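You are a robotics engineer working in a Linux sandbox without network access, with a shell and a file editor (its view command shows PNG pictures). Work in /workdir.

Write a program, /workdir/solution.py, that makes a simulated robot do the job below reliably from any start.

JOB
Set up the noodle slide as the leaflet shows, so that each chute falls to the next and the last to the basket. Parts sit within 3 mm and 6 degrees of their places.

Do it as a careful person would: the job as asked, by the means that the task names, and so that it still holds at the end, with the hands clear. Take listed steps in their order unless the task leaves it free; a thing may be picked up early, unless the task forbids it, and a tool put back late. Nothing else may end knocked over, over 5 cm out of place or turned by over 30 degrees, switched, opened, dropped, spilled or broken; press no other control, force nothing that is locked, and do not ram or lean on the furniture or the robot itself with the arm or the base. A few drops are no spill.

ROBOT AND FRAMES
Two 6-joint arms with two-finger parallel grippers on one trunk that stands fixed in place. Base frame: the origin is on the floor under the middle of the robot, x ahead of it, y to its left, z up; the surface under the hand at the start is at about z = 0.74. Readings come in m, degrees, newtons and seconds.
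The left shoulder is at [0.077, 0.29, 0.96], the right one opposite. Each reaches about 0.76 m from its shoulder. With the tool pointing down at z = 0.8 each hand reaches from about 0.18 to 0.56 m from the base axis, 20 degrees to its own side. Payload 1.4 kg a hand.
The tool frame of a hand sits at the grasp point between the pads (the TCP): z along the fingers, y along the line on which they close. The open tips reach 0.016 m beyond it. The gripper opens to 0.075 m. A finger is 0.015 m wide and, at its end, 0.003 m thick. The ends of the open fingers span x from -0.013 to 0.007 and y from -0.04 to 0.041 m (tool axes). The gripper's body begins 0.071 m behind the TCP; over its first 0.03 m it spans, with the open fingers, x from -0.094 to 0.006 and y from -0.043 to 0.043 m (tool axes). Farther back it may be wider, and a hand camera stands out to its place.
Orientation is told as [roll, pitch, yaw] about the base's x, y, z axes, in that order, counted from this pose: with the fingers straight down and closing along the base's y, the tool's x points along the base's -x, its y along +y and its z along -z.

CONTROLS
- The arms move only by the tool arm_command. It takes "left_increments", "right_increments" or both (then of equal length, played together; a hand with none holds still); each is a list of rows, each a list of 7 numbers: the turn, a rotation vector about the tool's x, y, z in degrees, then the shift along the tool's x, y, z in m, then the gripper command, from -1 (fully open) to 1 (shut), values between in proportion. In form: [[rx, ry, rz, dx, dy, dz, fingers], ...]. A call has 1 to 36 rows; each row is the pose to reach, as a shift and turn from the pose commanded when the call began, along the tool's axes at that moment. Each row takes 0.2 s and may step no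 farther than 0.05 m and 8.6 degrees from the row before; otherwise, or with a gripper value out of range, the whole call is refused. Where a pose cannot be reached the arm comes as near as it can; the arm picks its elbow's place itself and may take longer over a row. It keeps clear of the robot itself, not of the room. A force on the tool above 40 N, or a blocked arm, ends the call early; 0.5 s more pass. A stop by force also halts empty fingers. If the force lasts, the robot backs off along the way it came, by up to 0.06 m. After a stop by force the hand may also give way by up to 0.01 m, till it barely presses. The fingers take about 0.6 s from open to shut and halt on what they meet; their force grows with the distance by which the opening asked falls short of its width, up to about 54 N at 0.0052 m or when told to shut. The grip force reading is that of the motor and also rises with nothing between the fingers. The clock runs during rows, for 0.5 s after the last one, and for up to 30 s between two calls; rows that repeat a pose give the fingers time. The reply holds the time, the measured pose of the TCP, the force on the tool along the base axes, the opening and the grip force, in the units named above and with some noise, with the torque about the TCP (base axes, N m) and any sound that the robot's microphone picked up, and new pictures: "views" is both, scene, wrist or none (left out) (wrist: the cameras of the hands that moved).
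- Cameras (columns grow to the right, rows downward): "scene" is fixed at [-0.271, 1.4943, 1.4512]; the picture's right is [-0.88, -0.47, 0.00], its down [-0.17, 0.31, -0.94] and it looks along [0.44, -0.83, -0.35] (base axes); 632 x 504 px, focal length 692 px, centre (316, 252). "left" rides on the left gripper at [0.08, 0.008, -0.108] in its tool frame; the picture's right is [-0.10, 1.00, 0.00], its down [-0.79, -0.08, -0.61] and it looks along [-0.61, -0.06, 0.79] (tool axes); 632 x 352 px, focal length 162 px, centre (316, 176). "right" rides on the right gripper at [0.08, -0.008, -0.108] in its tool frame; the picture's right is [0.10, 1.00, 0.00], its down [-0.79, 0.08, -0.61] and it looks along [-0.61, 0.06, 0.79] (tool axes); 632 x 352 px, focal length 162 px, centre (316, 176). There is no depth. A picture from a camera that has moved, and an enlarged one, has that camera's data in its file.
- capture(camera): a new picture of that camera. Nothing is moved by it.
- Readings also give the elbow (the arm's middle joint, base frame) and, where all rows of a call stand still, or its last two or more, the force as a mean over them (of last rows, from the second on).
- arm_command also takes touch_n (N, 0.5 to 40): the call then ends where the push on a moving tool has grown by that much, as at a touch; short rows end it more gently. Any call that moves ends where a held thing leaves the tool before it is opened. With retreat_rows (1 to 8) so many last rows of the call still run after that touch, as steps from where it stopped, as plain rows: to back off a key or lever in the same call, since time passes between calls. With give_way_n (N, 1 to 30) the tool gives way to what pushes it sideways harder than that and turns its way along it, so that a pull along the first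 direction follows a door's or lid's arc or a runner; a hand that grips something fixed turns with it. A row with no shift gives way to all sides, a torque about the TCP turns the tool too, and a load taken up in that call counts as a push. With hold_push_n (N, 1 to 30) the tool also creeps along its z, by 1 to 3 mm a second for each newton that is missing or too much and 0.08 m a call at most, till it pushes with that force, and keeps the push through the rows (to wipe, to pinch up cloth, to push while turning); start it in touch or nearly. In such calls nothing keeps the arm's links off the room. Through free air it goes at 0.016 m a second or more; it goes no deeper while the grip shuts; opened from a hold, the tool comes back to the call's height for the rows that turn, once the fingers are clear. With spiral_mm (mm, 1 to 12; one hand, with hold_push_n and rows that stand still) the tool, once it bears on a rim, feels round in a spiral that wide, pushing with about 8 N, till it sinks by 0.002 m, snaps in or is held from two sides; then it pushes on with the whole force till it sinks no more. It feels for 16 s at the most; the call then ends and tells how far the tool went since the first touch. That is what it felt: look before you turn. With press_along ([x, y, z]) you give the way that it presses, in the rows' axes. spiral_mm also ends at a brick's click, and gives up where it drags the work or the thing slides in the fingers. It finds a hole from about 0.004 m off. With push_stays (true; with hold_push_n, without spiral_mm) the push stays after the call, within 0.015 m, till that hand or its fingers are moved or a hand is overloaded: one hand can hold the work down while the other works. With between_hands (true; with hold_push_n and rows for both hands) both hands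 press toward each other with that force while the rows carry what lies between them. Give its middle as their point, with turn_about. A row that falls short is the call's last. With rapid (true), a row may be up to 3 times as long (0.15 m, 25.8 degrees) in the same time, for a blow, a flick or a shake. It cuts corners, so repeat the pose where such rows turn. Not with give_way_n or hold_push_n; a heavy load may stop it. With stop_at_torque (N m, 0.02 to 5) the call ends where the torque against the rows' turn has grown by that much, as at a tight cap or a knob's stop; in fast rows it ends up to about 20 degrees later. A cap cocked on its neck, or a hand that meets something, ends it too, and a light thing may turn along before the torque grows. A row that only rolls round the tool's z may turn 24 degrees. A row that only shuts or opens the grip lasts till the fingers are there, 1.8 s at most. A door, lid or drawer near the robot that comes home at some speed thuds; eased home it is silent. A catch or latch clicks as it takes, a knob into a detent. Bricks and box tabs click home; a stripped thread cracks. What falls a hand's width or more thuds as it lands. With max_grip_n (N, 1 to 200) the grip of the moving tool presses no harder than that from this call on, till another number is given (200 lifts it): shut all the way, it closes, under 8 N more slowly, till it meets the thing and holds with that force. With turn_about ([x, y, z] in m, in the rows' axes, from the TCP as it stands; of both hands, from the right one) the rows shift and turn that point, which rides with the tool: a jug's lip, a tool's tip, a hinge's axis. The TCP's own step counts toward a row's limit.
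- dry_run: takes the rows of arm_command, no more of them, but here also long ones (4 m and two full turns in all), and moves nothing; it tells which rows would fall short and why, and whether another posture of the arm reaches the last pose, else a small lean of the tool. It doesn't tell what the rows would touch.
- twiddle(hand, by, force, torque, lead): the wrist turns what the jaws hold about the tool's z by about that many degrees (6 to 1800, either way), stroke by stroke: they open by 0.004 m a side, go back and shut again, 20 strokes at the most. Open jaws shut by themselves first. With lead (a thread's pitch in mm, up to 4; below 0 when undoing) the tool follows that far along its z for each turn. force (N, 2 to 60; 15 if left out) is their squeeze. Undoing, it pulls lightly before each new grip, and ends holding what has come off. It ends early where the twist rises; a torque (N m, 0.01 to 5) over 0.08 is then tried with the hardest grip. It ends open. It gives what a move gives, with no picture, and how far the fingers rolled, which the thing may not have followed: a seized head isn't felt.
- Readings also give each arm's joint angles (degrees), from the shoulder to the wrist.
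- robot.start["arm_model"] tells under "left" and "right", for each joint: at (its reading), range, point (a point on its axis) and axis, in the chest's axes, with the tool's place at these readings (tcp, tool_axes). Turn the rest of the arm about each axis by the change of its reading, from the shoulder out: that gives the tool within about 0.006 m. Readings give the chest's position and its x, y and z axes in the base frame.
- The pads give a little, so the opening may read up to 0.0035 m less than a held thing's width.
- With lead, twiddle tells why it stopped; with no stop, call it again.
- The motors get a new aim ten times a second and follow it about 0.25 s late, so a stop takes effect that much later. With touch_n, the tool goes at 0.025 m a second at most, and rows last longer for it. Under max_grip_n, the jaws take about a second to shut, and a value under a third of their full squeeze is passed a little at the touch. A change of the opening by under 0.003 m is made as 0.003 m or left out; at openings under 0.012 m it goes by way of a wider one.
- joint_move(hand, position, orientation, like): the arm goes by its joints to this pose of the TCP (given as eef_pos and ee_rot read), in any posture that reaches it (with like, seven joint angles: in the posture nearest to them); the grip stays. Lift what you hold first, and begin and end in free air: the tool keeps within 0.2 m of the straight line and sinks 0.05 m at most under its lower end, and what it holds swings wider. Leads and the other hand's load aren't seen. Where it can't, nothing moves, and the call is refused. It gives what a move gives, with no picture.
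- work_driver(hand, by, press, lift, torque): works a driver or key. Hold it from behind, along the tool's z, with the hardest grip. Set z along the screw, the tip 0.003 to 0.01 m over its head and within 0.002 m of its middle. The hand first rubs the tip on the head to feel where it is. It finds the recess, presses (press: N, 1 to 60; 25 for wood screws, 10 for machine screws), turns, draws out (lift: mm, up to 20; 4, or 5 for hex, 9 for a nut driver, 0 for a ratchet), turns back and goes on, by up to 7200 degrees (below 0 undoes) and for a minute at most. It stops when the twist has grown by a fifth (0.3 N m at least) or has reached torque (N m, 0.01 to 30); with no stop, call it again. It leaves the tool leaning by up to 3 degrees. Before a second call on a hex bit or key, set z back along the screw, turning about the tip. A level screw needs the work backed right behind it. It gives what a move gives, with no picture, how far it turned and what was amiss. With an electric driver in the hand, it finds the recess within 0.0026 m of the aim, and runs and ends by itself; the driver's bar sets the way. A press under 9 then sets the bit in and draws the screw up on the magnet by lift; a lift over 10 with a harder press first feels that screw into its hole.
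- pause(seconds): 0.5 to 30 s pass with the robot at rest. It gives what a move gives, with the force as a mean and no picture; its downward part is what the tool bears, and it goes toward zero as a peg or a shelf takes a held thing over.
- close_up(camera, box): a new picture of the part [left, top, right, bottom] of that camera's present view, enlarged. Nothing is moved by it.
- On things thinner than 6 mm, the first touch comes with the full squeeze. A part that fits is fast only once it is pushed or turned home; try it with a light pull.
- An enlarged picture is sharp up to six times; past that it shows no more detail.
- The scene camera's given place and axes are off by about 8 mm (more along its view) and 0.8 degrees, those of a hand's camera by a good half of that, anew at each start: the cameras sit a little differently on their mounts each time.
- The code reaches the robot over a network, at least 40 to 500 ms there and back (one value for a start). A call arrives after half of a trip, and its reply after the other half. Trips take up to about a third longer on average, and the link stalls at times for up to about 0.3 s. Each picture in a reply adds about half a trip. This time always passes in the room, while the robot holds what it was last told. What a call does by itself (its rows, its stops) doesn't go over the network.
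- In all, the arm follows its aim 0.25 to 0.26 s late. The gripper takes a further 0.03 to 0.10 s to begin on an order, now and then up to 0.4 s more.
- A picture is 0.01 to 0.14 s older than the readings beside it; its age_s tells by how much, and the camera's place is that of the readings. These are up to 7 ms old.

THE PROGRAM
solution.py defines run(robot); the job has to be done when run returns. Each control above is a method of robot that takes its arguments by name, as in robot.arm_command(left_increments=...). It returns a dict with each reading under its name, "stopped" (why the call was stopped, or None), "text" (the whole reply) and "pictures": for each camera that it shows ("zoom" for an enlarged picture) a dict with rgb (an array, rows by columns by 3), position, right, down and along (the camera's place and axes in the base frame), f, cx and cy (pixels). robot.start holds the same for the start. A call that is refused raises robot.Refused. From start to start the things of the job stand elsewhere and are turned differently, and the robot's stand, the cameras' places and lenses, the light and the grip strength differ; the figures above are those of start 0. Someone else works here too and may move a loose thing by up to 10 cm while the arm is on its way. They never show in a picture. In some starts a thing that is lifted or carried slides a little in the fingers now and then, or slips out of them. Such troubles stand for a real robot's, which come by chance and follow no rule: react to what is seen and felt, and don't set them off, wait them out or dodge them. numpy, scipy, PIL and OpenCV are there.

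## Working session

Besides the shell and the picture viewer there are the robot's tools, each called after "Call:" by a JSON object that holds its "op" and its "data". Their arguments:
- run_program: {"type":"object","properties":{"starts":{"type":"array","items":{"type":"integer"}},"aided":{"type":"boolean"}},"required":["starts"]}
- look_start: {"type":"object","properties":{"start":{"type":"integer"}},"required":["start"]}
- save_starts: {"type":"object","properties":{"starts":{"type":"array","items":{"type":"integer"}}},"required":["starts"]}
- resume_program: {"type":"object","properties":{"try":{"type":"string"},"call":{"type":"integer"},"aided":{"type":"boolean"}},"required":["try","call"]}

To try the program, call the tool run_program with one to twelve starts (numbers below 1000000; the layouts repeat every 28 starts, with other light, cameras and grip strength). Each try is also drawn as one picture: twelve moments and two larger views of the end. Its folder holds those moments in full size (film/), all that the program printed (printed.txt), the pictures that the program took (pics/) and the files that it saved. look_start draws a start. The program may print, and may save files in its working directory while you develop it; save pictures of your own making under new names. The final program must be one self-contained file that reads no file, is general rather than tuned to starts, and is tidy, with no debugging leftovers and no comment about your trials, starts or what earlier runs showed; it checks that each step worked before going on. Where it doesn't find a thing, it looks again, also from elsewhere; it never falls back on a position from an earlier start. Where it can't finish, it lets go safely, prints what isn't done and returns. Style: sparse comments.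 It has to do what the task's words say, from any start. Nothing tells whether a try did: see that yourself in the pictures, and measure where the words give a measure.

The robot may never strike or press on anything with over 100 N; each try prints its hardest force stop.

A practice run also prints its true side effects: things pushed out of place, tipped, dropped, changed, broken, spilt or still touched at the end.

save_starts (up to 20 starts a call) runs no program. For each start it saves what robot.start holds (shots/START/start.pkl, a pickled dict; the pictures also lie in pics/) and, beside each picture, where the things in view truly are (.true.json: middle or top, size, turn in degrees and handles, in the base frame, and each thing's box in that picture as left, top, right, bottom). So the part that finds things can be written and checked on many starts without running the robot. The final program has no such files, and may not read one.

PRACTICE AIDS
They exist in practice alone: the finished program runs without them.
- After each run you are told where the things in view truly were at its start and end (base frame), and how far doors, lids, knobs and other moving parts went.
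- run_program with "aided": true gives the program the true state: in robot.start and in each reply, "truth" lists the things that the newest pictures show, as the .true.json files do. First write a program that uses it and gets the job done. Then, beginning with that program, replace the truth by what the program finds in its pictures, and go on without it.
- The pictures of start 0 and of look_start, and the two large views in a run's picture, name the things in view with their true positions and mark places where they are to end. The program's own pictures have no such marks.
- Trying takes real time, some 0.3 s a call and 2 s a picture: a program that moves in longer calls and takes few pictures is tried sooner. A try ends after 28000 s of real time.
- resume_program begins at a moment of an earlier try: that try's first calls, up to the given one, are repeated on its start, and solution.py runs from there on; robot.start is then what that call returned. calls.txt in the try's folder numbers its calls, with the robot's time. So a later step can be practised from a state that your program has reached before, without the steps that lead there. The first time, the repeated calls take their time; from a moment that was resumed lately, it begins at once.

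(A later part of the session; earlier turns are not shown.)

```bash
cd /workdir && cat src/seek.py; cat tmp/tw2.py; cat tmp/pq.py; cat src/xq.py; cat src/dev.py
```

```text
# ------------------------------------------------------------- finding things

def sharpness(difference, level):
    contrast = difference / (6 + 0.07 * level)
    return contrast ** 2 / (1 + contrast ** 2)


class Survey:
    """Several views laid over each other on level planes: where edges and paints agree, something stands."""
    CELL, LAYER, BINS, TOP = 0.0025, 0.006, 8, 0.09

    def __init__(self, views, low, high):
        self.views, self.layers = views, {}
        self.cells = np.stack(np.meshgrid(*[np.arange(a, b, self.CELL) for a, b in zip(low, high)], indexing='ij'), -1)
        self.size = self.cells.shape[:2]
        self.likeness, self.clear = [(255 * likeness(v.smooth, v.grey)).astype(np.uint8) for v in views], []
        for view in views:
            clear = np.ones(view.rgb.shape[:2], np.float32)
            for body in view.screen:
                for triangle in view.project(apply(body.place(), body.shape.tris)):
                    cv2.fillConvexPoly(clear, triangle.astype(np.int32), 0)
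            self.clear.append(cv2.erode(clear, np.ones((9, 9)), borderValue=0))

    def showing(self, part):
        return [view for view in self.views if view.inside(view.project(apply(part.T, part.shape.middle)), -60)]

    def sights(self, z):
        """For each view: the block of cells it shows at this height, their pixels, and how much it counts there."""
        points = np.dstack([self.cells, np.full(self.size, z)])
        for k, view in enumerate(self.views):
            pixels, eye = view.project(points).astype(np.float32), view.camera.place()[:3, 3]
            weight = cv2.remap(self.clear[k], pixels, None, cv2.INTER_NEAREST) * ramp(norm(points - eye), 0.75, 0.3)
            for block in ndimage.find_objects((weight > 0).astype(int)):
                yield k, block, points[block], np.ascontiguousarray(pixels[block]), weight[block].astype(np.float32)

    def layer(self, n):
        """Maps of edges in each direction, then of each paint; from 0 to 255."""
        if n not in self.layers:
            total, count = np.zeros(self.size + (self.BINS + PAINTS,), np.float32), np.full(self.size, 0.02, np.float32)
            turn = np.arange(self.BINS) * math.pi / self.BINS
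            for k, block, _, pixels, weight in self.sights(TABLE + n * self.LAYER):
                rgb = cv2.remap(self.views[k].smooth, pixels, None, cv2.INTER_LINEAR, borderMode=cv2.BORDER_REPLICATE)
                gx, gy = (cv2.Sobel(rgb, -1, *order, scale=0.25) for order in ((0, 1), (1, 0)))
                way = np.arctan2(2 * (gx * gy).sum(2), (gx * gx - gy * gy).sum(2)) / 2
                steep = norm(np.hypot(gx, gy))
                edges = sharpness(steep, rgb.mean(2))[..., None] * np.cos(way[..., None] - turn, dtype=np.float32) ** 12
                edges = cv2.dilate(edges * (steep > 0.6 * cv2.dilate(steep, np.ones((3, 3))))[..., None], np.ones((3, 3)))
                paints = self.likeness[k][tuple(np.clip(pixels + 0.5, 0, self.views[k].size - 1).astype(int).T[::-1])].swapaxes(0, 1)
                paints = paints / np.float32(255)
                paints[..., OTHER] = np.minimum(edges[..., :3].max(2), edges[..., 3:6].max(2))
                total[block] += weight[..., None] * np.dstack([np.maximum(edges - 0.5 * np.roll(edges, self.BINS // 2, 2), 0), paints])
                count[block] += weight
            self.layers[n] = np.ascontiguousarray(np.moveaxis(255 * total / count[..., None], 2, 0), np.uint8)
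        return self.layers[n]

    def gather(self, points, channels, level):
        """The mean of the maps at these offsets from every cell."""
        total, (w, h) = np.zeros(self.size, np.uint16), self.size
        for (i, j), z, channel in zip(np.round(points[:, :2] / self.CELL).astype(int), points[:, 2], channels):
            if abs(i) < w and abs(j) < h:
                maps = self.layer(round((level + z - TABLE) / self.LAYER))[:, max(i, 0):w + min(i, 0), max(j, 0):h + min(j, 0)]
                total[max(-i, 0):w + min(-i, 0), max(-j, 0):h + min(-j, 0)] += maps[channel].max(0)
        return total / np.float32(255 * len(points))

    def scores(self, kind, rest, level):
        """How well the thing's outline from above and its paint suit each cell, for some yaws."""
        above = View(dict(rgb=np.zeros((400, 400, 3)), f=2000, cx=200, cy=200), Body(pose(np.diag([1, -1, -1]), 3 * EZ)), None)
        body = Body(rest, kind.shape)
        outline = Outline(above, body, [body], 3)
        rim, core = apply(rest, outline.P), apply(rest, kind.core)
        some = np.flatnonzero(outline.rim & (rim[:, 2] < self.TOP))
        some, core = some[::len(some) // 80 + 1], core[core[:, 2] < self.TOP]
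        rim, core, ways = rim[some], core[::len(core) // 40 + 1], np.arctan2(-outline.normal[some, 1], outline.normal[some, 0])
        span = np.diff(kind.yaws)[0] / (len(kind.turns) if abs(rest[2, 2]) > 0.99 else 1)
        yaws = kind.yaws[0] + np.linspace(0, span, int(span * norm(rim[:, :2]).max() / 0.006) + 2)[:-1]
        paints = [[self.BINS + p for p in kind.paints]] * len(core)
        for yaw in yaws:
            bins = np.round((ways + yaw) * self.BINS / math.pi).astype(int)[:, None] % self.BINS
            R = about(EZ, yaw)
            yield yaw, self.gather(rim @ R.T, bins, level) * self.gather(core @ R.T, paints, level)

    def poles(self, radius, level):
        """How much each cell looks like the foot of a white pole."""
        total, count = np.zeros(self.size, np.float32), np.full(self.size, 3, np.float32)
        for z in np.arange(0.03, 0.18, 0.025):
            for k, block, points, _, weight in self.sights(level + z):
                view = self.views[k]
                across = unit(np.cross(points - view.camera.place()[:3, 3], EZ))
                inner, outer = (radius - 0.002) * across, (radius + 0.002) * across
                a, b, c, d, middle, above = (
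                    cv2.remap(view.smooth, view.project(points + step).astype(np.float32), None, cv2.INTER_LINEAR)
                    for step in (-outer, -inner, inner, outer, 0, 0.012 * EZ))
                sides = np.minimum(sharpness(norm(a - b), b.mean(2)), sharpness(norm(d - c), c.mean(2)))
                even = 1 - sharpness(norm(middle - above), middle.mean(2))
                pole = sides * even * likeness(middle, view.grey)[..., WHITE] * ramp(np.minimum(b, c).mean(2) / (middle.mean(2) + 1), 0.3, 0.6)
                total[block] += weight * cv2.dilate(pole, np.ones((3, 3)))
                count[block] += weight
        yield 0.0, total / count

    def guesses(self, kind, rest, level):
        """The likeliest poses at each of the likeliest places."""
        standing = kind is RISER and rest[2, 2] > 0.9
        maps = self.poles(kind.shape.high[0], level) if standing else self.scores(kind, rest, level)
        yaws, scores = zip(*((yaw, ndimage.gaussian_filter(score, 0.7).astype(np.float16)) for yaw, score in maps))
        scores = np.array(scores)
        best = scores.max(0).astype(np.float32)
        peaks = np.argwhere((best == ndimage.maximum_filter(best, 9)) & (best > 0.1))
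        for i, j in peaks[np.argsort(-best[tuple(peaks.T)])[:80]]:
            near = scores[:, max(i - 4, 0):i + 5, max(j - 4, 0):j + 5].astype(np.float32)
            by_yaw = near.max((1, 2))
            tops = np.flatnonzero((by_yaw == ndimage.maximum_filter(by_yaw, 5, mode='wrap')) & (by_yaw > 0.7 * best[i, j]))
            tops = tops[np.argsort(-by_yaw[tops])[:2]]
            cells = [np.unravel_index(near[k].argmax(), near.shape[1:]) + np.maximum((i - 4, j - 4), 0) for k in tops]
            yield [upright((*self.cells[tuple(c)], level), yaws[k]) @ rest for k, c in zip(tops, cells)]


def level_at(points, things):
    """The height of the highest floor under these points."""
    return TABLE + max([t.kind.floor for t in things
                        if (np.abs(apply(inv(t.T), points)[..., :2]) < t.shape.high[:2]).all(-1).any()] + [0])


def overlap(part, things):
    points = apply(part.place(), part.kind.core)
    return max([np.mean(distance(points, block) < (-0.005 if thing.kind in FIXTURES[:2] else 0.001))
                for thing in things if thing is not part for block in thing.solids()] + [0])


def socket_shows(view, things, pump):
    """From -1 to 1: whether the pump's top is plain round a dark middle; 0 if it is hidden anyway."""
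    spots = grid(np.linspace(-0.017, 0.017, 25), np.linspace(-0.022, 0.022, 31), [PUMP_HEIGHT / 1000])
    X, aside = apply(inv(view.camera.place()) @ pump.place(), spots), np.abs(spots[:, :2]).max(1)
    pixels = view.pixels(X)
    seen = view.inside(pixels, 2) & (view.trace(view.rays(pixels), things)[0] > X[:, 2] - 0.001)
    if seen.mean() < 0.5 or seen[aside < 0.0045].mean() < 0.5:
        return 0
    light = np.log(8 + view.smooth[tuple(np.round(pixels[seen]).astype(int).T[::-1])].mean(1))
    middle, face = light[aside[seen] < 0.0045], light[aside[seen] > 0.008]
    dark, blotchy = np.median(face) - np.percentile(middle, 30), np.median(face) - np.percentile(face, 2.5)
    return 2 * ramp(dark - 1.8 * blotchy, 0, 0.25) - 1


def settle(views, things, part, starts, doubt, reaches):
    """Moves a part to the best fit from several starts."""
    tries, bodies = [], [t for t in things if t is not part] + [part]
    for part.T in starts:
        fit(views, bodies, [part], [part], doubt, reaches)
        worth = part.detail
        if part.kind is CHUTE:  # tilted, a chute looks much like itself end for end
            worth -= 0.3 * min(tilt_of(part.T), rad(10))
        if part.kind is PUMP and len(views) == 1:
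            worth += 0.2 * socket_shows(views[0], bodies, part)
        tries.append((worth, dict(vars(part))))
    vars(part).update(max(tries, key=lambda t: t[0])[1])
    return part


def lookalikes(part):
    """Poses that a rough look may have mistaken for the part's."""
    kind, poses = part.kind, part.T @ upright((0, 0, 0), rad([0, 30, -30] if len(part.kind.turns) == 4 else [0]))
    if kind is CHUTE:
        poses, foot = [part.T, part.T @ END_FOR_END], apply(part.T, TROUGH[:3, 3]) - TROUGH[:3, 3]
        return poses + [upright(foot, yaw_of(T)) for T in poses if tilt_of(part.T) < rad(20)]
    if kind is RISER and tilt_of(part.T) > rad(30):
        return [part.T @ shift(z=z) for z in (0, 0.02, -0.02, 0.04, -0.04)]
    flips = {PUMP: [90, 180, 270], POST: [180] * int(tilt_of(part.T) > rad(30))}.get(kind, [])
    return [T @ shift(z=0.025) @ pose(about(EX, rad(angle))) @ shift(z=-0.025) for angle in [0] + flips for T in poses]


def tumble(views, things, part):
    """Tries a part as leaning on something. Gives the doubt that goes with that, if it then suits the views better."""
    before, floor = dict(vars(part)), apply(part.T, part.shape.points)[:, 2].min()
    place, doubt = np.r_[apply(part.T, part.shape.middle)[:2], floor], level_doubt(part.T, [0.008, 0.008, 0.005], [12, 12, 15])
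    tips = rot(np.r_[grid(*[[-0.35, 0, 0.35]] * 2, [0]), grid(*[[-0.12, 0.12]] * 2, [0])])
    settle(views, things, part, [moved(part.kind.resting(R @ part.T[:3, :3]), place) for R in tips], doubt, (20, 10, 5, 3))
    if part.detail > before['detail'] + 0.06 and apply(part.T, part.shape.points)[:, 2].min() > TABLE - 0.005:
        return doubt
    vars(part).update(before)


def candidates(survey, things, kind, rest, height, tilt, most):
    """Parts fitted at the likeliest places. Any long edge looks like a lying riser, so each edge gets only one try."""
    tried, slender = [], kind is RISER and rest[2, 2] < 0.9
    for starts in survey.guesses(kind, rest, height):
        part = Part(kind, starts[0])
        centre, leaning = apply(part.T, kind.shape.middle), tilt > 5
        level = height if leaning else level_at(centre if kind in STOCK else apply(part.T, kind.core), things)
        starts = [moved(T, (level - height) * EZ) for T in starts]
        part.T = starts[0]
        free = overlap(part, things + tried if slender else things) < (0.3 if leaning else 0.1)
        if free and abs(level - height) < 0.01 and (level == TABLE or kind in STOCK) and len(tried) < most + 20 * slender:
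            doubt = level_doubt(part.T, [0.006, 0.006, 0.006 if leaning else 0.002], [tilt, tilt, 15])
            tried.append(settle(survey.showing(part), things, part, starts, doubt, (10, 5, 3)))
    return tried


def find(survey, things, kind, count, enough):
    """Adds up to `count` things of a kind; it is sought lying in other ways, on the base or leaning only if need be."""
    found, parts, loose = [], [], kind in STOCK

    def accept(least):
        parts.sort(key=lambda part: -part.match)
        for part in parts:
            if len(found) < count and part.match > least and part.seen > 30 and part not in found and overlap(part, found) < 0.1:
                found.append(part)

    for rests, height, tilt in ((kind.rests[:1], 0.003, 1.5), (kind.rests[1:], 0.003, 1.5),
                                (kind.rests * loose, BASE.floor, 1.5), (kind.leanings() * loose, 0.004, 12)):
        if len(found) < count:
            parts += [part for rest in rests
                      for part in candidates(survey, things + found, kind, rest, TABLE + height, tilt, count - len(found) + 3)]
            accept(0.75)
    if len(found) < count and loose:
        for part in [part for part in parts if part not in found and overlap(part, found) < 0.1][:count - len(found) + 3]:
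            tumble(survey.showing(part), things + found, part)
    accept(enough)
    say('find', kind.name, *['%.2f%s%s' % (p.match, where(p.T), '*' * (p in found)) for p in parts[:count + 2] if p.match > 0.4])  #DBG
    things += found
from show import *
G=load('kin','shape','colour','fit','parts','arm','seek'); globals().update(G)
import show; show.__dict__.update(G); show.KINDS={k.name:k for k in (*STOCK,*FIXTURES,BASE)}
def dam_shows(view, things, chute):
    def tints(xs, section, bodies):
        X = apply(inv(view.camera.place()) @ chute.place() @ TROUGH, np.array([(x, *s) for x in xs for s in section]))
        pixels = view.pixels(X)
        seen = view.inside(pixels, 2) & (X[:, 2] > 0.03)
        depth = view.trace(view.rays(pixels[seen]), bodies)[0] - X[seen, 2] if seen.any() else np.zeros(0)
        light = np.log(8 + view.smooth[tuple(np.round(pixels[seen]).astype(int).T[::-1])].reshape(-1, 3))
        return light - light.mean(1, keepdims=True), depth
    a = rad(np.arange(200, 341, 20))
    own, depth = tints(np.linspace(-0.07, 0.07, 15), 0.017 * np.c_[np.cos(a), np.sin(a)], things)
    own = own[np.abs(depth) < 0.002]
    if len(own) < 15: return 0, 0
    section = np.array([s for s in grid(*[np.linspace(-0.014, 0.014, 11)] * 2) if norm(s) < 0.0145 and s[1] < 0.004])
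    signs = []
    twin = Part(CHUTE, chute.place() @ END_FOR_END)
    for x, open_one in (-0.085, twin), (0.085, chute):
        tint, depth = tints([x], section, [open_one] + [t for t in things if t is not chute])
        tint = tint[depth > 0.02] if False else tint[depth > 0.002]
        X = apply(inv(view.camera.place()) @ chute.place() @ TROUGH, np.array([(x, 0, 0)]))
        C = apply(inv(chute.place() @ TROUGH), view.camera.place()[:3, 3]); inward = (x - C[0]) * np.sign(x) / norm(C - (x, 0, 0))
        signs.append((np.median(tint - np.median(own, 0),0) @ [[1,0],[-1,1],[0,-1]], len(tint), round(float(inward), 2)) if len(tint) > 10 and inward > 0 else None)
    return signs
if __name__=='__main__':
  rows=[]
  for r in sys.argv[1:]:
   for d in sorted(glob.glob(f'/workdir/runs/{r}_start*')):
    snaps=stream(d+'/snaps.pkl'); picfile(d,min(s[0] for s in snaps if s[0])); kind=None
    for l in open(d+'/log.txt'):
        w=l.split()
        if len(w)<5: continue
        if w[3] in('aim','PICK'): kind='chute' in l
        if kind and w[3] in('inspect','close','gripped'):
            n=int(w[0][1:]); n=max(k for k in _F[d] if k<=n) if False else max(k for k in show._F[d] if k<=n)
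            import re
            m=re.search(r'ERR\(\S+ \S+ \S+ y(\S+)',l); wrong=abs(float(m.group(1)))>90 if m else wrong
            v,things,sought=scene_of(d,n,snaps)
            if things is None: continue
            p=[t for t in sought if t.kind is CHUTE]
            if p: rows.append((d.split('/')[-1],n,w[3],wrong,float(w[4]),dam_shows(v,things,p[0])))
  pickle.dump(rows,open('tw2.pkl','wb'))
from util import *
G=load('kin','shape','colour','fit','parts','arm','seek','plan'); globals().update(G); G['say']=print
KINDS={k.name:k for k in (*STOCK,*FIXTURES,BASE)}
class R: pass
def world(d,n):
    K=pickle.load(open(f'/workdir/runs/{d}/kept.pkl','rb'))['plan']; k=[k for k in K if k['n']<=n][-1]
    r=R(); r.start=pickle.load(open('/workdir/shots/0/start.pkl','rb')); B=Belief(); arms=[Arm(r,sd,B) for sd in ('left','right')]
    things=[Part(KINDS[a],T) for a,T,_ in k['things']]; parts=[t for t,x in zip(things,k['things']) if x[2]]
    return arms,things,parts,k['slot']
def why(arm,tool,opening,entry,solids):
    tools=tool[None]; ways = [tools, moved(tools, 0.006 * EZ), moved(tools, (entry + LIFT) * EZ), tools @ shift(z=-BACK / 2), tools @ shift(z=-BACK)]
    q=arm.ik(np.stack(ways,1))[0]; return 'q',deg(q[0]).round(),'margin',deg(arm.margin(q)).round(),'gap',(1000*gaps(arm,q,opening,solids)).round(),'q3',deg(q[:,2].min()).round()
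if __name__=='__main__':
    arms,things,parts,slot=world('041_start27',700); part=parts[0]; kind=part.kind
    solids=FURNITURE+[b for t in things if t is not part for b in t.solids()]
    print(deg(arms[0].LOW),deg(arms[0].HIGH))
    for arm in arms:
        c=grasp_costs(arm,kind,slot,solids); print(arm.side,np.isfinite(c).sum())
        for g in np.argsort(c)[:7]:
            if np.isfinite(c[g]): T=slot@kind.grasps[g]; print(round(c[g],1),kind.costs[g].round(1),(1000*kind.grasps[g][:3,3]).round(),T[:3,2].round(2),*why(arm,T,kind.openings[g],kind.entry,solids))


_plan=plan
def plan(arms,things,parts,slot,shunned=()):
    keep('plan',dict(n=DEV['calls'],things=[(t.kind.name,t.place(),t in parts) for t in things],slot=slot,shunned=[(a.side,g) for a,g in shunned],
        arms=[(a.joints.error.copy(),a.hand.T,a.fingers.T,a.q) for a in arms]))
    if len(shunned)>6: raise KeyboardInterrupt
    return _plan(arms,things,parts,slot,shunned)
_run2=run
def run(robot):
    try: _run2(robot)
    except KeyboardInterrupt: pass


import pickle as _pickle, time as _time, io as _io
np.set_printoptions(precision=2,suppress=True,linewidth=220)
_LOG=[None]; _T0=_time.time(); DEV={'rounds':9,'calls':0,'pics':0,'truth':{}, 'time':0}
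def say(*a):
    if _LOG[0] is None: _LOG[0]=open(DEV.get('logname','log.txt'),'w')
    print('[%d p%d %ds]'%(DEV['calls'],DEV['pics'],_time.time()-_T0),*[round(float(x),2) if isinstance(x,(float,np.floating)) else x for x in a],file=_LOG[0],flush=True)
def mmdeg(d): return (np.asarray(d)*[1000,1000,1000,57.3,57.3,57.3]).round(1)
def sd(C): return mmdeg(np.sqrt(np.diag(C)))
def where(T): return '(%.0f %.0f %.0f y%.0f t%.0f)'%(*(1000*T[:3,3]),deg(yaw_of(T)),deg(tilt_of(T)))
def keep(name,x): DEV.setdefault('kept',{}).setdefault(name,[]).append(x)
class Recorder:
    def __init__(s,robot):
        s.robot,s.start,s.Refused,s.out=robot,robot.start,robot.Refused,open('calls.pkl','wb'); s.write('start',{},robot.start)
    def write(s,name,kw,r):
        d=dict(r); d['pictures']={k:{**p,'rgb':None} for k,p in (r.get('pictures') or {}).items()}
        _pickle.dump((name,kw,d),s.out); s.out.flush()
        if r.get('truth'): DEV['truth']=r['truth']
    def __getattr__(s,name):
        def call(**kw):
            r=getattr(s.robot,name)(**kw); DEV['calls']+=1; DEV['pics']+=len(r.get('pictures') or {}); s.write(name,kw,r)
            for p in (r.get('pictures') or {}).values(): p['n']=DEV['calls']
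            if name=='arm_command':
                t=[l for l in r['text'].split('\n') if not l.startswith(('left_','right_','time','chest')) and 'joints allow' not in l and 'stops so far' not in l]
                if t or r['stopped']: say('  NOTE',r['stopped'],str(t)[:300])
            return r
        return call
PATIENCE=8
_run=run
def run(robot):
    try: _run(robot if DEV.get('replay') else Recorder(robot))
    except BaseException:
        import traceback; say(traceback.format_exc()); raise
    finally:
        if 'kept' in DEV and not DEV.get('replay'): _pickle.dump(DEV['kept'],open('kept.pkl','wb'))
_NAMES={'post':'post piece','cup':'dipping cup','dish':'spring onion dish','pump':'water pump','basket':'noodle basket','chute':'bamboo chute','riser':'riser pipe','base':'noodle slide base'}
def true_of(part,base):
    """estimate minus truth, in the base's frame"""
    T=DEV['truth']; ts=[t for v in (T.values() if isinstance(T,dict) else [T]) for t in (v['things'] if isinstance(v,dict) else v)] if T else []
    for t in ts:
        if t['name']==_NAMES['base']: DEV['tb']=t
    ts=[t for t in ts if t['name']==_NAMES.get(part.kind.name)]
    if not ts or 'tb' not in DEV: return ''
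    B=upright((*DEV['tb']['centre'][:2],0.74),rad(DEV['tb']['yaw'])); P=B@inv(base.place())@part.place(); c=apply(P,part.shape.middle)
    t=min(ts,key=lambda t:norm(c-t['centre']))
    return 'ERR(%.0f %.0f %.0f y%.0f t%.0f/%s)'%(*(1000*(c-t['centre'])),wrap(deg(yaw_of(P))-t['yaw'],360/len(part.kind.turns)),deg(tilt_of(P)),t.get('tilt'))
def snap(job,views,sought):
    if DEV.get('replay'): return
    if 'snaps' not in DEV: DEV['snaps']=open('snaps.pkl','wb')
    for v in views:
        scr=[('palm' if b.shape is PALM else 'cam' if b.shape is CAMERA_HOUSING else 2*abs(b.shape.points[:,1]).min(),b.place()) for b in v.screen]
        _pickle.dump((v.n,v.camera.place(),v.f,v.centre,v.grey,scr,[(t.kind.name,t.place(),t in sought) for t in job.things]),DEV['snaps'])
    DEV['snaps'].flush()
```

```bash
cd /workdir && cat lg; grep -n "PICK\|put \|SETBACK\|  aim" runs/041_start27/log.txt | tail -30 | cut -c1-200; sed -n 1,272p src/parts.py
```

```text
#!/bin/bash
# lg RUN:START from to [regex] : log lines by call number
d=runs/${1/:/_start}
awk -v a=$2 -v b=$3 '{n=substr($1,2)+0; if(n>=a&&n<=b)print}' /workdir/$d/log.txt | grep -v 'stops so far' | grep -E "${4:-.}" | sed -E 's/^\[([0-9]+) p[0-9]+ [0-9]+s\] +/\1 /; s/ +/ /g; s/\[ /[/g; s/ \]/]/g' | cut -c1-${W:-150} | head -${N:-45}
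503:[470 p206 555s] put lowest chute slot 0.34
529:[499 p221 591s]   aim 9 post right (505 -202 745 y49 t0) lean 52.43 26.0 False
537:[504 p223 599s] PICK 9 post right (502 -202 747 y50 t0) lean 52.17 26.0 False
543:[511 p225 606s] put post slot 0.32
568:[539 p240 640s]   aim 10 post right (486 -257 745 y-0 t0) lean 44.62 26.0 False
577:[543 p242 646s] PICK 10 post right (482 -257 748 y-2 t1) lean 44.5 26.0 False
585:[552 p244 653s] put post slot 0.13
614:[584 p259 687s]   aim 11 middle chute left (592 285 744 y-93 t1) lean 28.44 41.0 False
620:[589 p261 694s] PICK 11 middle chute left (592 285 744 y-93 t1) lean 28.09 41.0 False
626:[596 p263 700s] put middle chute slot 0.1
652:[625 p278 734s]   aim 12 post right (484 -317 745 y-2 t1) lean 51.97 26.0 False
661:[630 p280 741s] PICK 12 post right (479 -316 747 y-2 t0) lean 52.42 26.0 False
667:[637 p282 747s] put post slot 0.1
696:[669 p297 795s]   aim 13 highest chute left (519 288 746 y-92 t3) lean 12.42 40.0 (510 420 745 y135 t0)
703:[673 p298 818s] PICK 13 highest chute left (518 288 745 y-92 t1) lean 12.3 40.0 (510 420 745 y135 t0)
709:[680 p300 828s] put highest chute (510 420 745 y135 t0) 0.32
717:[689 p301 840s]   aim 13 highest chute left (510 420 745 y135 t0) lean 59.96 41.0 False
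720:[691 p302 842s] PICK 13 highest chute left (508 419 746 y135 t1) lean 59.93 41.0 False
726:[698 p304 849s] put highest chute (507 420 744 y135 t0) 0.45
734:[707 p305 870s]   aim 13 highest chute left (507 420 744 y135 t0) lean 59.64 41.0 False
737:[709 p306 887s] PICK 13 highest chute left (506 419 745 y135 t1) lean 59.97 41.0 False
744:[717 p308 896s] put highest chute slot 6.53
774:[750 p323 935s]   aim 14 riser right (570 -395 747 y-0 t1) lean 59.43 15.0 False
780:[755 p325 941s] PICK 14 riser right (572 -396 747 y-1 t0) lean 59.84 15.0 False
786:[762 p327 948s] put riser slot 0.15
853:[832 p350 1023s]   aim 15 spout right (560 -330 745 y88 t0) lean 52.12 22.0 False
857:[835 p351 1027s] PICK 15 spout right (563 -333 748 y88 t0) lean 52.53 70.0 False
861:[837 p352 1029s] PICK 15 spout right (553 -330 743 y93 t12) lean 40.52 70.0 False
865:[839 p353 1031s] PICK 15 spout right (554 -332 746 y88 t1) lean 51.12 70.0 False
872:[847 p355 1036s] put spout slot 0.7


# ---------------------------------------------------------------- the hand (mm)

OPEN, NARROW = 0.075, 0.016
FINGER = np.array([(-72, -93, 19, 12), (-64, -93, 21, 12), (-48, -59, 19, 8), (-35, -45, 14, 7), (-20, -31, 7.5, 6),
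                   (-2, -19, 4, 4), (15, -6.5, 2, 2)])  # z, x of the back edge, thickness in front and behind


def fingers_shape(width):
    lofts, y = [], 500 * width
    for s in 1, -1:
        rings = np.array([[(6, s * y, z), (6, s * (y + front), z), (x, s * (y + back), z), (x, s * y, z)][::s]
                          for z, x, front, back in FINGER])
        lofts.append(loft([np.tile(rings[0].mean(0), (4, 1)), *rings, np.tile(rings[-1].mean(0), (4, 1))], BLACK))
    return Shape(*lofts)


PALM = Shape(squared([(0, 0, -96), (50, 46, -96), (50, 46, -70), (0, 0, -70)], BLACK, (-42, 0)),
             turned([(0, -210), (32, -210), (32, -96), (0, -96)], BLACK, (-44, 0), n=8))
CAMERA_HOUSING = Shape(turned([(0, -139), (17, -129), (17, -111), (0, -101)], BLACK, (89, 0), n=8),
                       squared([(0, 0, -130), (45, 7, -130), (45, 7, -116), (0, 0, -116)], BLACK, (30, 0)))


def hand_balls(width):
    """Centres and radii, with some room to spare, of balls that fill the hand."""
    balls = [(x, y, -82, 18) for x in (-81, -56, -31, -7) for y in (-30, -10, 10, 30)]
    balls += [(-44, 0, z, 35) for z in (-115, -145, -175)] + [(-80, 0, -112, 22), (89, 9, -120, 18), (89, -9, -120, 18)]
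    balls += [(x, 0, -123, 12) for x in (0, 20, 40, 60)]
    for z in 14, 8, 1, -7, -16, -27, -39, -52, -64:
        back, r = np.interp(z, FINGER[:, 0], FINGER[:, 1]), max(np.interp(z, FINGER[:, 0], FINGER[:, 2]) / 2, 1.5)
        for x in np.linspace(6 - r, back + r, int((6 - back) / max(7, 1.8 * r)) + 1):
            balls += [(x, s * (500 * width + r), z, r + 2 - z / 35) for s in (1, -1)]
    balls = np.array(balls) / 1000
    return balls[:, :3], balls[:, 3]


# ----------------------------------------------------------------- the toy (mm)

TABLE, DECK = 0.74, 22
PEGS = (-35, -70), (-95, 25), (0, 85)
RECESSES = (-28, 7.5), (42, 7.5), (112, 7.5)
PUMP_POCKET, BASKET_POCKET = (120, 85, 21, 26), (90, -70, 44.25, 29.7)
RECESS_DEPTH, POCKET_DEPTH, PEG_HEIGHT = 8, 16, 12
POST_HEIGHT, PUMP_HEIGHT, RISER_HEIGHT = 50, 50, 205
TROUGH = pose(about(EY, rad(5)), (0, 0, 0.03565))
END_FOR_END = TROUGH @ upright((0, 0, 0), math.pi) @ inv(TROUGH)


def base_shape():
    a = np.arange(24) * math.pi / 12
    circle = np.c_[np.cos(a), np.sin(a)]
    square = np.array([(1, -1), (1, 0), (1, 1), (0, 1), (-1, 1), (-1, 0), (-1, -1), (0, -1)])
    lofts, holes = [squared([(0, 0, 3), (150, 118, 3), (150, 118, DECK), (0, 0, DECK)], BLUE, ghost=[2])], []
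    lofts += [peg(6, DECK, DECK + PEG_HEIGHT, GREEN, BLUE, at) for at in PEGS]
    for at in RECESSES:
        floor = DECK - RECESS_DEPTH
        lofts.append(turned([(25, DECK), (24, DECK), (24, floor), (0, floor)], BLUE, at, ghost=[0]))
        holes.append(circle * 24.3 + at)
    for x, y, a, b in PUMP_POCKET, BASKET_POCKET:
        floor = DECK - POCKET_DEPTH
        lofts.append(squared([(a + 1, b + 1, DECK), (a, b, DECK), (a, b, floor), (0, 0, floor)], BLUE, (x, y), [0]))
        holes.append(square * (a, b) + (x, y))
    return Shape(*lofts, pierced(square * (150, 118), holes, DECK, BLUE))


def chute_shape():
    a = np.linspace(0, math.pi, 15)

    def bowl(r):
        return np.r_[[(-r, 8)], np.c_[-r * np.cos(a), -r * np.sin(a)], [(r, 8)]]

    def ring(section, x):
        return 1000 * apply(TROUGH, np.c_[np.full(len(section), x), section] / 1000)

    def wall(outer, inner, x):
        return ring(np.r_[bowl(outer), [(18.8, 8)], bowl(inner)[::-1], [(-18.8, 8)]], x)

    def seam(x, way):
        rings = [ring(np.r_[bowl(r), bowl(r)[::-1]], x) for r in (20, 18.8, 17)]
        return loft(rings[::way], [GREEN, CREAM][::way], ghost=[0, 1])

    dam, hub = bowl(17.01), np.zeros((17, 2))
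    return Shape(loft([wall(18.8, 18.8, -85), wall(20, 17, -85), wall(20, 17, 85), wall(18.8, 18.8, 85)],
                      [[GREEN] * 17 + [CREAM] * 18 + [GREEN]] * 3), seam(-85, 1), seam(85, 1),
                 loft([ring(hub, -84.99), ring(dam, -84.99), ring(dam, -81.5), ring(hub, -81.5)], CREAM),
                 turned([(0, 0), (14, 0), (14, 17.6)], GREEN))


def chute_walls():
    staves = [solid(85, 3.5, -20, -17, frame=TROUGH @ pose(about(EX, rad(a)))) for a in range(-80, 81, 20)]
    sides = [solid(85, 1.5, -3, 8, at=(0, y), frame=TROUGH) for y in (-18.5, 18.5)]
    return staves + sides + [solid(1.75, 17, -15, 8, at=(-83.25, 0), frame=TROUGH), rod(14, 0, 17)]


def spout_shape():
    section = [(2.8, 14.1), (5, 15), (5.9, 17.2), (5.9, 22.8), (5, 25), (2.8, 25.9)]
    section += [(-y, z) for y, z in section[::-1]]
    return Shape(turned([(0, 0), (10.9, 0), (10.9, 25.8), (10.3, 27.2), (8.9, 27.8), (0, 27.8)], YELLOW),
                 turned([(0, 0), (4.9, 0), (7.35, 3.9), (7.35, 24.5), (6.6, 26.3), (4.85, 27), (0, 27)], YELLOW, (51.8, 0)),
                 loft([[(x, y, z) for y, z in section] for x in (7.5, 49)], YELLOW), sharp=False)


def grasps(points, width, headings, best_lean, side_leans=(0,), backs=(0, 6), spares=(17,), frame=np.eye(4), cost=0):
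    """Rows of: tool pose in the part's frame, width there, opening to come with, cost, whether too rough for fitting."""
    choices = grid(range(len(points)), range(len(backs)), range(len(spares)), headings, np.arange(-120, 121, 7.5), side_leans)
    (k, b, s), (heading, lean, side) = choices[:, :3].astype(int).T, choices[:, 3:].T
    tools = frame @ pose(hand_axes(rad(heading), rad(lean), rad(side)), np.array(points)[k] / 1000)
    tools = tools @ pose(p=np.outer(np.array(backs)[b], -EZ / 1000))
    total = cost + 0.3 * k + 0.7 * b + 2.5 * s + ((lean - best_lean) / 40) ** 2 + np.minimum((side / 20) ** 2, 1)
    return tools, np.full(len(k), width / 1000), np.minimum((width + np.array(spares)[s]) / 1000, OPEN), total, np.full(len(k), cost >= ROUGH)


class Kind:
    """`turns`: how many ways round it looks alike. `ups`: which of its directions may point up when it lies still."""

    def __init__(self, name, shape, solids, turns, ups=(EZ,), yaws=(0, 360), floor=0, paints=None):
        self.name, self.shape, self.solids, self.yaws, self.round = name, shape, solids, rad(yaws), turns > 4
        self.turns, self.floor = upright((0, 0, 0), np.arange(turns) * 2 * math.pi / turns), floor / 1000
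        self.rests = [self.resting(Rotation.align_vectors([EZ], [up])[0].as_matrix()) for up in ups]
        self.paints = paints or sorted(set(shape.paint))
        self.core, self.skin = self.dots(0.6, 0.02), self.dots(1, 0.016)

    def resting(self, R):
        """The pose, turned so, that stands on the origin."""
        return pose(R, -(R @ self.shape.middle) * (1, 1, 0) - (self.shape.points @ R[2]).min() * EZ)

    def leanings(self):
        """Poses between those of lying still, as against a rim; none with the part reaching high."""
        ways, a = self.turns[:, :3, :3], rad(np.arange(0, 360, 30))[:, None]
        ups = np.concatenate([np.cos(a) * one + np.sin(a) * two for one, two in ((EZ, EX), (EZ, EY), (EX, EY))])
        ups = ups[np.unique(np.round(ups @ ways @ (1, 2 ** 0.5, 3 ** 0.5), 5).max(0), return_index=True)[1]]
        poses = [self.resting(Rotation.align_vectors([EZ], [up])[0].as_matrix()) for up in ups if np.abs(up).max() < 0.99]
        return [T for T in poses if apply(T, self.shape.points)[:, 2].max() < 0.085]

    def dots(self, scale, gap):
        dots = np.concatenate([apply(frame, grid(*[np.linspace(-h, h, int(2 * h / gap) + 2)
                                                   for h in scale * (half - 0.3 * corner * (EX + EY))]))
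                               for frame, half, corner in self.solids])
        return dots[(np.abs(dots - self.shape.middle) < self.shape.high - self.shape.middle + 0.025).all(1)]

    def fitted(self, entry, slack, force, *families, untouched=slice(0), walls=None, wobble=0.15):
        """`entry`: how deep it goes into its place; `slack`: how far off it may be as it enters (mm)."""
        self.entry, self.slack, self.force, self.pegged = entry / 1000, slack / 1000, force, entry == PEG_HEIGHT
        self.play = np.r_[[0.0002 if self.pegged else self.slack] * 2, 0.0001, rad([wobble, wobble, 2.5])]
        tools, widths, openings, costs, rough = (np.concatenate(column) for column in zip(*families))
        free = np.zeros(len(tools), bool)
        for opening in np.unique(openings):
            centres, radii = hand_balls(opening)
            free[openings == opening] = clearance(apply(tools[openings == opening], centres), radii, walls or self.solids) > 0
        pads = np.array([(x, s, z) for z in range(-20, 16, 5) for s in (500, -500) for x in (6, np.interp(z, FINGER[:, 0], FINGER[:, 1]))])
        pads = pads * np.where([0, 1, 0], widths[:, None, None], 1) / 1000
        free &= clearance(apply(tools, pads), 0, self.solids[untouched]) > -0.0005
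        self.grasps, self.widths, self.openings, self.costs, self.rough = (a[free] for a in (tools, widths, openings, costs, rough))
        keys = np.round((self.turns[:, None] @ self.grasps).reshape(len(self.turns), -1, 16) @ np.sqrt(np.arange(2, 18)), 7)
        self.family = np.unique(keys.min(0), return_inverse=True)[1]
        return self


def tray(name, paint, *beside):
    a = rad(np.arange(4)[:, None] * 90 + [0, 30, 60, 90]).ravel()
    centres, ways = np.repeat([(1, 1), (-1, 1), (-1, -1), (1, -1)], 4, 0) * (98, 148), np.c_[np.cos(a), np.sin(a)]
    rings = [np.c_[centres * (r > 0) + r * ways, np.full(16, z)] for r, z in ((0, 0), (14, 0), (17, 10), (15, 13), (10, 5), (9, 0.5), (0, 0.5))]
    rims = [solid(4, 165, 0, 13, at=(s * 111, 0)) for s in (1, -1)] + [solid(115, 4, 0, 13, at=(0, s * 161)) for s in (1, -1)]
    return Kind(name, Shape(loft(rings, paint), sharp=False), [solid(115, 165, 0, 5), *rims, *beside], 1, yaws=(-25, 25), floor=5)


def leaflet():
    slant = pose(about(EY, rad(28)))
    rings = [1000 * apply(slant, np.array([(x, -y, z), (x, y, z), (-x, y, z), (-x, -y, z)]) / 1000)
             for x, y, z in ((0, 0, 0), (1, 210, 0), (1, 210, 297), (0, 0, 297))]
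    return Kind('leaflet', Shape(loft(rings, WHITE)), [solid(8, 212, 0, 300, at=(4, 0), frame=slant)], 1,
                yaws=(-30, 30), paints=[OTHER])


ROUND, CROSSWISE, ROUGH = np.arange(0, 360, 15), np.array([0, 180]), 4
ALL_FACES = [EZ, EX, EY, -EZ]
OVERTURNED, ON_SIDE = pose(about(EX, math.pi)), {s: pose(about(EX, s * math.pi / 2)) for s in (1, -1)}
ALONG_TROUGH = TROUGH @ pose(about(EY, math.pi / 2))
BASE = Kind('base', base_shape(), [solid(150, 118, -20, DECK)] + [solid(6, 6, DECK, DECK + PEG_HEIGHT, at=at) for at in PEGS],
            1, floor=DECK)
CLOTHS = solid(150, 150, 0, 60, at=(0, -355))
FIXTURES = tray('red tray', RED, CLOTHS), tray('brown tray', BROWN), leaflet()
POST = Kind('post', Shape(turned([(0, 0), (13.5, 0), (13.1, 6), (13.1, 40), (13.55, 50), (0, 50)], GREEN),
                          peg(6, 50, 62, CREAM, GREEN)), [rod(13.5, 0, 50), solid(6, 6, 50, 62)], 4, [EZ, EX]
            ).fitted(PEG_HEIGHT, 1.7, 200, grasps([(0, 0, 22), (0, 0, 30)], 26, ROUND, 22, spares=(17, 9)),
                     grasps([(0, 0, 25)], 26, ROUND, 60, backs=[11], spares=(17, 9), cost=ROUGH),
                     grasps([(0, 0, -25)], 26, ROUND, 60, backs=[11], frame=OVERTURNED, cost=ROUGH),
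                     *[grasps([(0, 31 * s, 0)], 62, CROSSWISE, 0, (-8, 0, 8), (6, 10), frame=ON_SIDE[s], cost=ROUGH) for s in ON_SIDE])
CUP = Kind('cup', Shape(turned([(0, 0), (21.2, 0), (27.2, 49.8), (24.45, 49.8), (19, 5), (0, 5)], [OTHER] * 2 + [NAVY] * 3)),
           [rod(24, 0, 25), rod(27, 25, 50)], 24, [EZ, (1, 0, 0.12), -EZ], paints=[NAVY]
           ).fitted(RECESS_DEPTH, 1.8, 25, grasps([(0, 0, 38)], 53, ROUND, 10, spares=(17, 10)),
                    grasps([(0, 0, -25)], 50, ROUND, 10, frame=OVERTURNED, cost=ROUGH))
DISH = Kind('dish', Shape(turned([(0, 0), (22.5, 0), (22.5, 24), (19.8, 24), (19.8, 15), (0, 15)], [OTHER] * 2 + [WHITE] * 2 + [OTHER])),
            [rod(22.5, 0, 24)], 24, paints=[GREEN]
            ).fitted(RECESS_DEPTH, 1.5, 30, grasps([(0, 0, 27)], 45, ROUND, 5, backs=[0]))
PUMP = Kind('pump', Shape(squared([(0, 0, 0), (20, 24.8, 0), (20, 24.8, 50), (5, 5, 50), (5, 5, 38), (0, 0, 38)], WHITE)),
            [solid(20, 25, 0, 50)], 2, ALL_FACES
            ).fitted(POCKET_DEPTH, 1.0, 40, grasps([(0, 0, 36), (0, 10, 36), (0, -10, 36)], 40, CROSSWISE + 90, 15, spares=(17, 9)),
                     grasps([(0, 0, 36), (8, 0, 36), (-8, 0, 36)], 50, CROSSWISE, 15, spares=(17, 9)),
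                     grasps([(0, 0, -20)], 40, CROSSWISE + 90, 15, frame=OVERTURNED, cost=ROUGH),
                     grasps([(0, 0, -20)], 50, CROSSWISE, 15, frame=OVERTURNED, cost=ROUGH),
                     *[grasps([(0, 25 * s, 0)], 50, CROSSWISE, 0, (-10, 0, 10), frame=ON_SIDE[s], cost=ROUGH) for s in ON_SIDE])
BASKET = Kind('basket', Shape(squared([(0, 0, 0), (42.5, 28, 0), (42.5, 28, 38), (39.5, 25, 38), (39.5, 25, 3), (0, 0, 3)], WHITE)),
              [solid(42.5, 28, 0, 38)], 2, ALL_FACES
              ).fitted(POCKET_DEPTH, 1.7, 30, grasps([(0, 0, 36), (15, 0, 36), (-15, 0, 36)], 56, CROSSWISE, 10, backs=[0]),
                       grasps([(41, 0, 28), (-41, 0, 28)], 3, CROSSWISE + 90, 10, backs=[0], cost=ROUGH),
                       grasps([(0, 26.5, 28), (0, -26.5, 28)], 3, CROSSWISE, 10, backs=[0], cost=ROUGH),
                       grasps([(x, 0, -15) for x in (0, 20, -20)], 56, CROSSWISE, 10, frame=OVERTURNED, cost=ROUGH),
                       *[grasps([(0, 19 * s, 15)], 38, CROSSWISE, 0, frame=ON_SIDE[s], cost=ROUGH) for s in ON_SIDE],
                       walls=[solid(42.5, 28, 0, 3)] + [wall for s in (1, -1) for wall in (
                           solid(1.5, 28, 0, 38, at=(41 * s, 0)), solid(42.5, 1.5, 0, 38, at=(0, 26.5 * s)))])
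ON_AXIS = [(x, 0, 0) for x in (0, 20, -20, 40, -40)]
CHUTE = Kind('chute', chute_shape(),
             [rod(14, 0, 18), solid(7, 20, -85, 85, at=(-1, 0), frame=ALONG_TROUGH), solid(14, 19.5, -85, 85, 14, (6, 0), ALONG_TROUGH)],
             1, [TROUGH[:3, :3] @ up if up is not EZ else up for up in (EZ, (0, 1, 0.17), (0, -1, 0.17), -EZ)]
             ).fitted(PEG_HEIGHT, 1.7, 200, grasps(ON_AXIS, 40, CROSSWISE, 10, frame=TROUGH),
                      grasps(ON_AXIS, 41, CROSSWISE, 10, (-20, -10, 10, 20), backs=[-1], frame=TROUGH),
                      grasps([(0, 0, -4), (0, 0, -1)], 28, CROSSWISE + 90, 70, (-15, 0, 15), (8,), frame=OVERTURNED, cost=ROUGH),
                      grasps([(0, 0, 22)], 44.5, CROSSWISE, 10, (-98, -90, -82, 82, 90, 98), (10, 15), cost=ROUGH),
                      grasps([(x, y, 11) for x in (0, 40, -40) for y in (18.5, -18.5)], 3.5, CROSSWISE, 10, (-12, 0, 12), [0],
                             frame=TROUGH, cost=ROUGH + 1),
                      grasps([(-83.25, y, z) for y, z in ((0, 6), (4, 8), (-4, 8))], 3, CROSSWISE + 90, 20, backs=(0, 4),
                             frame=TROUGH, cost=ROUGH + 2), walls=chute_walls())
RISER = Kind('riser', Shape(turned([(0, 12), (7.5, 12), (7.5, 193), (0, 193)], WHITE), peg(4.5, 193, 205, WHITE, WHITE),
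                            squared([(0, 0, 0), (3, 3, 0), (4.5, 4.5, 2.3), (4.5, 4.5, 12)], WHITE)),
             [rod(7.5, 0, 205)], 4, [EZ, EX]
             ).fitted(PEG_HEIGHT, 1.6, 200, grasps([(0, 0, z) for z in (70, 95, 120, 145, 170)], 15, ROUND, 50, backs=(0, 11)),
                      grasps([(0, 0, z) for z in (30, 100, 175)], 15, ROUND, 70, backs=[14], spares=(17, 9), cost=ROUGH),
                      grasps([(0, 0, -z) for z in (30, 100, 175)], 15, ROUND, 70, backs=[14], spares=(17, 9), frame=OVERTURNED, cost=ROUGH),
                      wobble=4)
SPOUT = Kind('spout', spout_shape(), [rod(11, 0, 28), rod(7.5, 0, 27, (52, 0)), solid(26, 6, 14, 26, at=(26, 0))], 1,
             [EZ, (-0.068, 1, 0), (-0.068, -1, 0), -EZ]
             ).fitted(PEG_HEIGHT, 1.6, 200, grasps([(0, 0, 20)], 22, np.arange(0, 360, 7.5), 20, backs=(0, 7, 10, 13), spares=(17, 9)),
                      grasps([(24.2, 0, 17)], 70, CROSSWISE + 90, 20, backs=(0, 7, 11), cost=2),
                      grasps([(24.2, 0, -12)], 70, CROSSWISE + 90, 20, backs=(3, 9), frame=OVERTURNED, cost=ROUGH),
                      grasps([(0, 0, -8)], 22, ROUND, 20, backs=(0, 7, 12), frame=OVERTURNED, cost=ROUGH),
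                      *[grasps([(0, 14 * s, 0)], 28, CROSSWISE, 0, (-10, 0, 10), (7, 11), frame=ON_SIDE[s], cost=ROUGH) for s in ON_SIDE],
                      untouched=slice(1, 3), wobble=5)
STOCK = {PUMP: 1, BASKET: 1, CUP: 2, DISH: 1, POST: 6, CHUTE: 3, RISER: 1, SPOUT: 1}


class Part(Body):
    def __init__(self, kind, T):
        super().__init__(T, kind.shape)
        self.kind, self.home = kind, None

    def solids(self):
        return placed(self.kind.solids, self.place())


class Slot:
    """Where a part belongs: on the base, or on the part in an earlier slot."""

    def __init__(self, name, kind, on=None, at=(0, 0), z=0, yaw=0):
        self.name, self.kind, self.on, self.part = name, kind, on, None
        self.T = upright(np.r_[at, z] / 1000, rad(yaw))
        self.home = self.T if on is None else on.home @ self.T


def leaflet_steps():
    pump = Slot('pump', PUMP, None, PUMP_POCKET[:2], DECK - POCKET_DEPTH)
    steps = [pump, Slot('basket', BASKET, None, BASKET_POCKET[:2], DECK - POCKET_DEPTH)]
    steps += [Slot(kind.name, kind, None, at, DECK - RECESS_DEPTH) for kind, at in zip((CUP, CUP, DISH), RECESSES[1:] + RECESSES[:1])]
    towers = [Slot('post', POST, None, at, DECK) for at in PEGS]
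    steps += towers
    for name, yaw in ('lowest chute', 0), ('middle chute', -90), ('highest chute', 180):
        steps.append(Slot(name, CHUTE, towers[0], z=POST_HEIGHT, yaw=yaw))
        towers = [Slot('post', POST, below, z=POST_HEIGHT) for below in towers[1:]]
        steps += towers
    riser = Slot('riser', RISER, pump, z=PUMP_HEIGHT - PEG_HEIGHT)
    return steps + [riser, Slot('spout', SPOUT, riser, z=RISER_HEIGHT - PEG_HEIGHT, yaw=180)]
```

```bash
cd /workdir && cat src/kin.py; ls runs | tail -30
```

```text
"""Sets up the noodle slide: finds the parts by their shapes, then fits them one by one."""
import contextlib
import math

import cv2
import numpy as np
from numpy.linalg import inv
from scipy import ndimage, spatial
from scipy.sparse import csgraph
from scipy.spatial.transform import Rotation

# ---------------------------------------------------------------- geometry

rad, deg = np.radians, np.degrees
EX, EY, EZ = np.eye(3)
TOOL_DOWN = np.diag([-1.0, 1.0, -1.0])
CORNERS = np.array([(x, y, z) for x in (-1, 1) for y in (-1, 1) for z in (-1, 1)])


def rot(v):
    v = np.asarray(v, float)
    return Rotation.from_rotvec(v.reshape(-1, 3)).as_matrix().reshape(v.shape[:-1] + (3, 3))


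def about(axis, angle):
    return rot(np.multiply.outer(angle, axis))


def rotvec(T):
    return Rotation.from_matrix(T[..., :3, :3]).as_rotvec()


def pose(R=np.eye(3), p=(0, 0, 0)):
    T = np.zeros(np.broadcast_shapes(np.shape(R)[:-2], np.shape(p)[:-1]) + (4, 4))
    T[..., :3, :3], T[..., :3, 3], T[..., 3, 3] = R, p, 1
    return T


def shift(x=0.0, y=0.0, z=0.0):
    return pose(p=(x, y, z))


def upright(p, yaw=0.0):
    return pose(about(EZ, yaw), p)


def apply(T, P):
    return np.asarray(P, float) @ T[..., :3, :3].swapaxes(-1, -2) + (T[..., None, :3, 3] if T.ndim > 2 else T[:3, 3])


def norm(v):
    return np.linalg.norm(v, axis=-1)


def unit(v):
    return np.asarray(v, float) / np.maximum(norm(v)[..., None], 1e-12)


def ramp(x, zero, one):
    return np.clip((x - zero) / (one - zero), 0, 1)


def wrap(a, period=2 * math.pi):
    return (a + period / 2) % period - period / 2


def yaw_of(T):
    return np.arctan2(T[..., 1, 0] - T[..., 0, 1], T[..., 0, 0] + T[..., 1, 1])


def tilt_of(T):
    return np.arccos(np.clip(T[..., 2, 2], -1, 1))


def moved(T, d):
    return pose(T[..., :3, :3], T[..., :3, 3] + d)


def nudge(T, d):
    return T @ pose(rot(d[..., 3:]), d[..., :3])


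def offset(A, B):
    D = inv(A) @ B
    return np.concatenate([D[..., :3, 3], rotvec(D)], -1)


def misfit(T, seat):
    """Shift and turn from the seat to T, in the room's axes."""
    return np.r_[T[:3, 3] - seat[:3, 3], rotvec(T[:3, :3] @ seat[:3, :3].T)]


def displaced(T, d):
    return pose(rot(d[3:]) @ T[:3, :3], T[:3, 3] + d[:3])


def blend(A, B, s):
    return nudge(A, np.multiply.outer(s, offset(A, B)))


def hand_axes(heading, lean, side_lean=0.0):
    """Fingers down, leant forward by `lean`, forward being `heading`."""
    return about(EZ, heading) @ about(EX, side_lean) @ about(-EY, lean) @ TOOL_DOWN


def grid(*axes):
    return np.stack(np.meshgrid(*axes, indexing='ij'), -1).reshape(-1, len(axes))


# -------------------------------------------------------------- kinematics

class Chain:
    """One arm. Angles in radians; zero is upper arm upright, forearm and tool level."""
    UPPER, FORE, FORE_BEND = 0.264, math.hypot(0.245, 0.06), math.atan2(0.245, 0.06)
    LINK, TOOL, OFFSET, SHOULDER = 0.074, 0.1663, 0.044, 0.02
    LOW = rad([-148, -88, -70, -88, -88, -118])
    HIGH = rad([148, 118, 85, 88, 88, 118])
    AXES = np.array([EZ, EY, EY, EY, -EZ, EX])
    POINTS = np.array([[0, 0, 0], [0.02, 0, 0], [0.02, 0, 0.264], [0.265, 0, 0.324],
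                       [0.339, 0, 0.324], [0.339, 0, 0.324]])
    HOME = pose(np.array([[0, 0, 1.0], [0, 1, 0], [-1, 0, 0]]), (0.5053, 0, 0.28))

    def __init__(self, sign):
        self.root = np.array([0.06, 0.3 * sign, 0.96])

    def links(self, q):
        T, out = pose(p=self.root), []
        for axis, point, angle in zip(self.AXES, self.POINTS, np.moveaxis(q, -1, 0)):
            R = about(axis, angle)
            T = T @ pose(R, point - R @ point)
            out.append(T)
        return out

    def fk(self, q):
        return self.links(q)[-1] @ self.HOME

    def jacobian(self, q):
        """The tool's motion, in its own axes, for each joint's."""
        links = self.links(q)
        local = inv(links[-1] @ self.HOME) @ links
        axes = np.einsum('nij,nj->ni', local[:, :3, :3], self.AXES)
        points = apply(local, self.POINTS[:, None])[:, 0]
        return np.c_[np.cross(points, axes), axes].T

    def ik(self, T, longest=np.inf):
        """Joint angles for tool poses; not numbers beyond the arm's length, unless `longest` holds the elbow bent."""
        x, y, z, p = np.moveaxis(T[..., :3, :], -1, 0)
        wx, wy, wz = np.moveaxis(p - self.TOOL * z - self.OFFSET * x - self.root, -1, 0)
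        q1 = np.arctan2(wy, wx)
        c, s = np.cos(q1), np.sin(q1)
        q5 = np.arcsin(np.clip(s * z[..., 0] - c * z[..., 1], -1, 1))
        pitch = np.arctan2(-z[..., 2], c * z[..., 0] + s * z[..., 1])
        r, h = np.hypot(wx, wy) - self.SHOULDER - self.LINK * np.cos(pitch), wz + self.LINK * np.sin(pitch)
        k = (r * r + h * h - self.UPPER ** 2 - self.FORE ** 2) / (2 * self.UPPER * self.FORE)
        k = np.minimum(k, longest)
        bend = np.arccos(np.where(np.abs(k) < 1, k, np.nan))
        q2 = np.arctan2(r, h) - np.arctan2(self.FORE * np.sin(bend), self.UPPER + self.FORE * k)
        q3 = bend - self.FORE_BEND
        up = np.stack([c * np.sin(pitch), s * np.sin(pitch), np.cos(pitch)], -1)
        q6 = np.arctan2((y * up).sum(-1), -(x * up).sum(-1))
        return np.stack([q1, q2, q3, wrap(pitch - q2 - q3), q5, q6], -1)

    def margin(self, q):
        return np.nan_to_num(np.minimum(q - self.LOW, self.HIGH - q).min(-1), nan=-1.0)
035_start150
035_start151
035_start152
036_start170
036_start173
036_start174
036_start175
036_start176
036_start178
036_start180
036_start181
037_start14
037_start15
037_start16
037_start17
037_start18
037_start19
037_start20
038_start21
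038_start22
038_start23
038_start24
038_start25
038_start26
038_start27
039_start27
040_start27
041_start18
041_start23
041_start27
```

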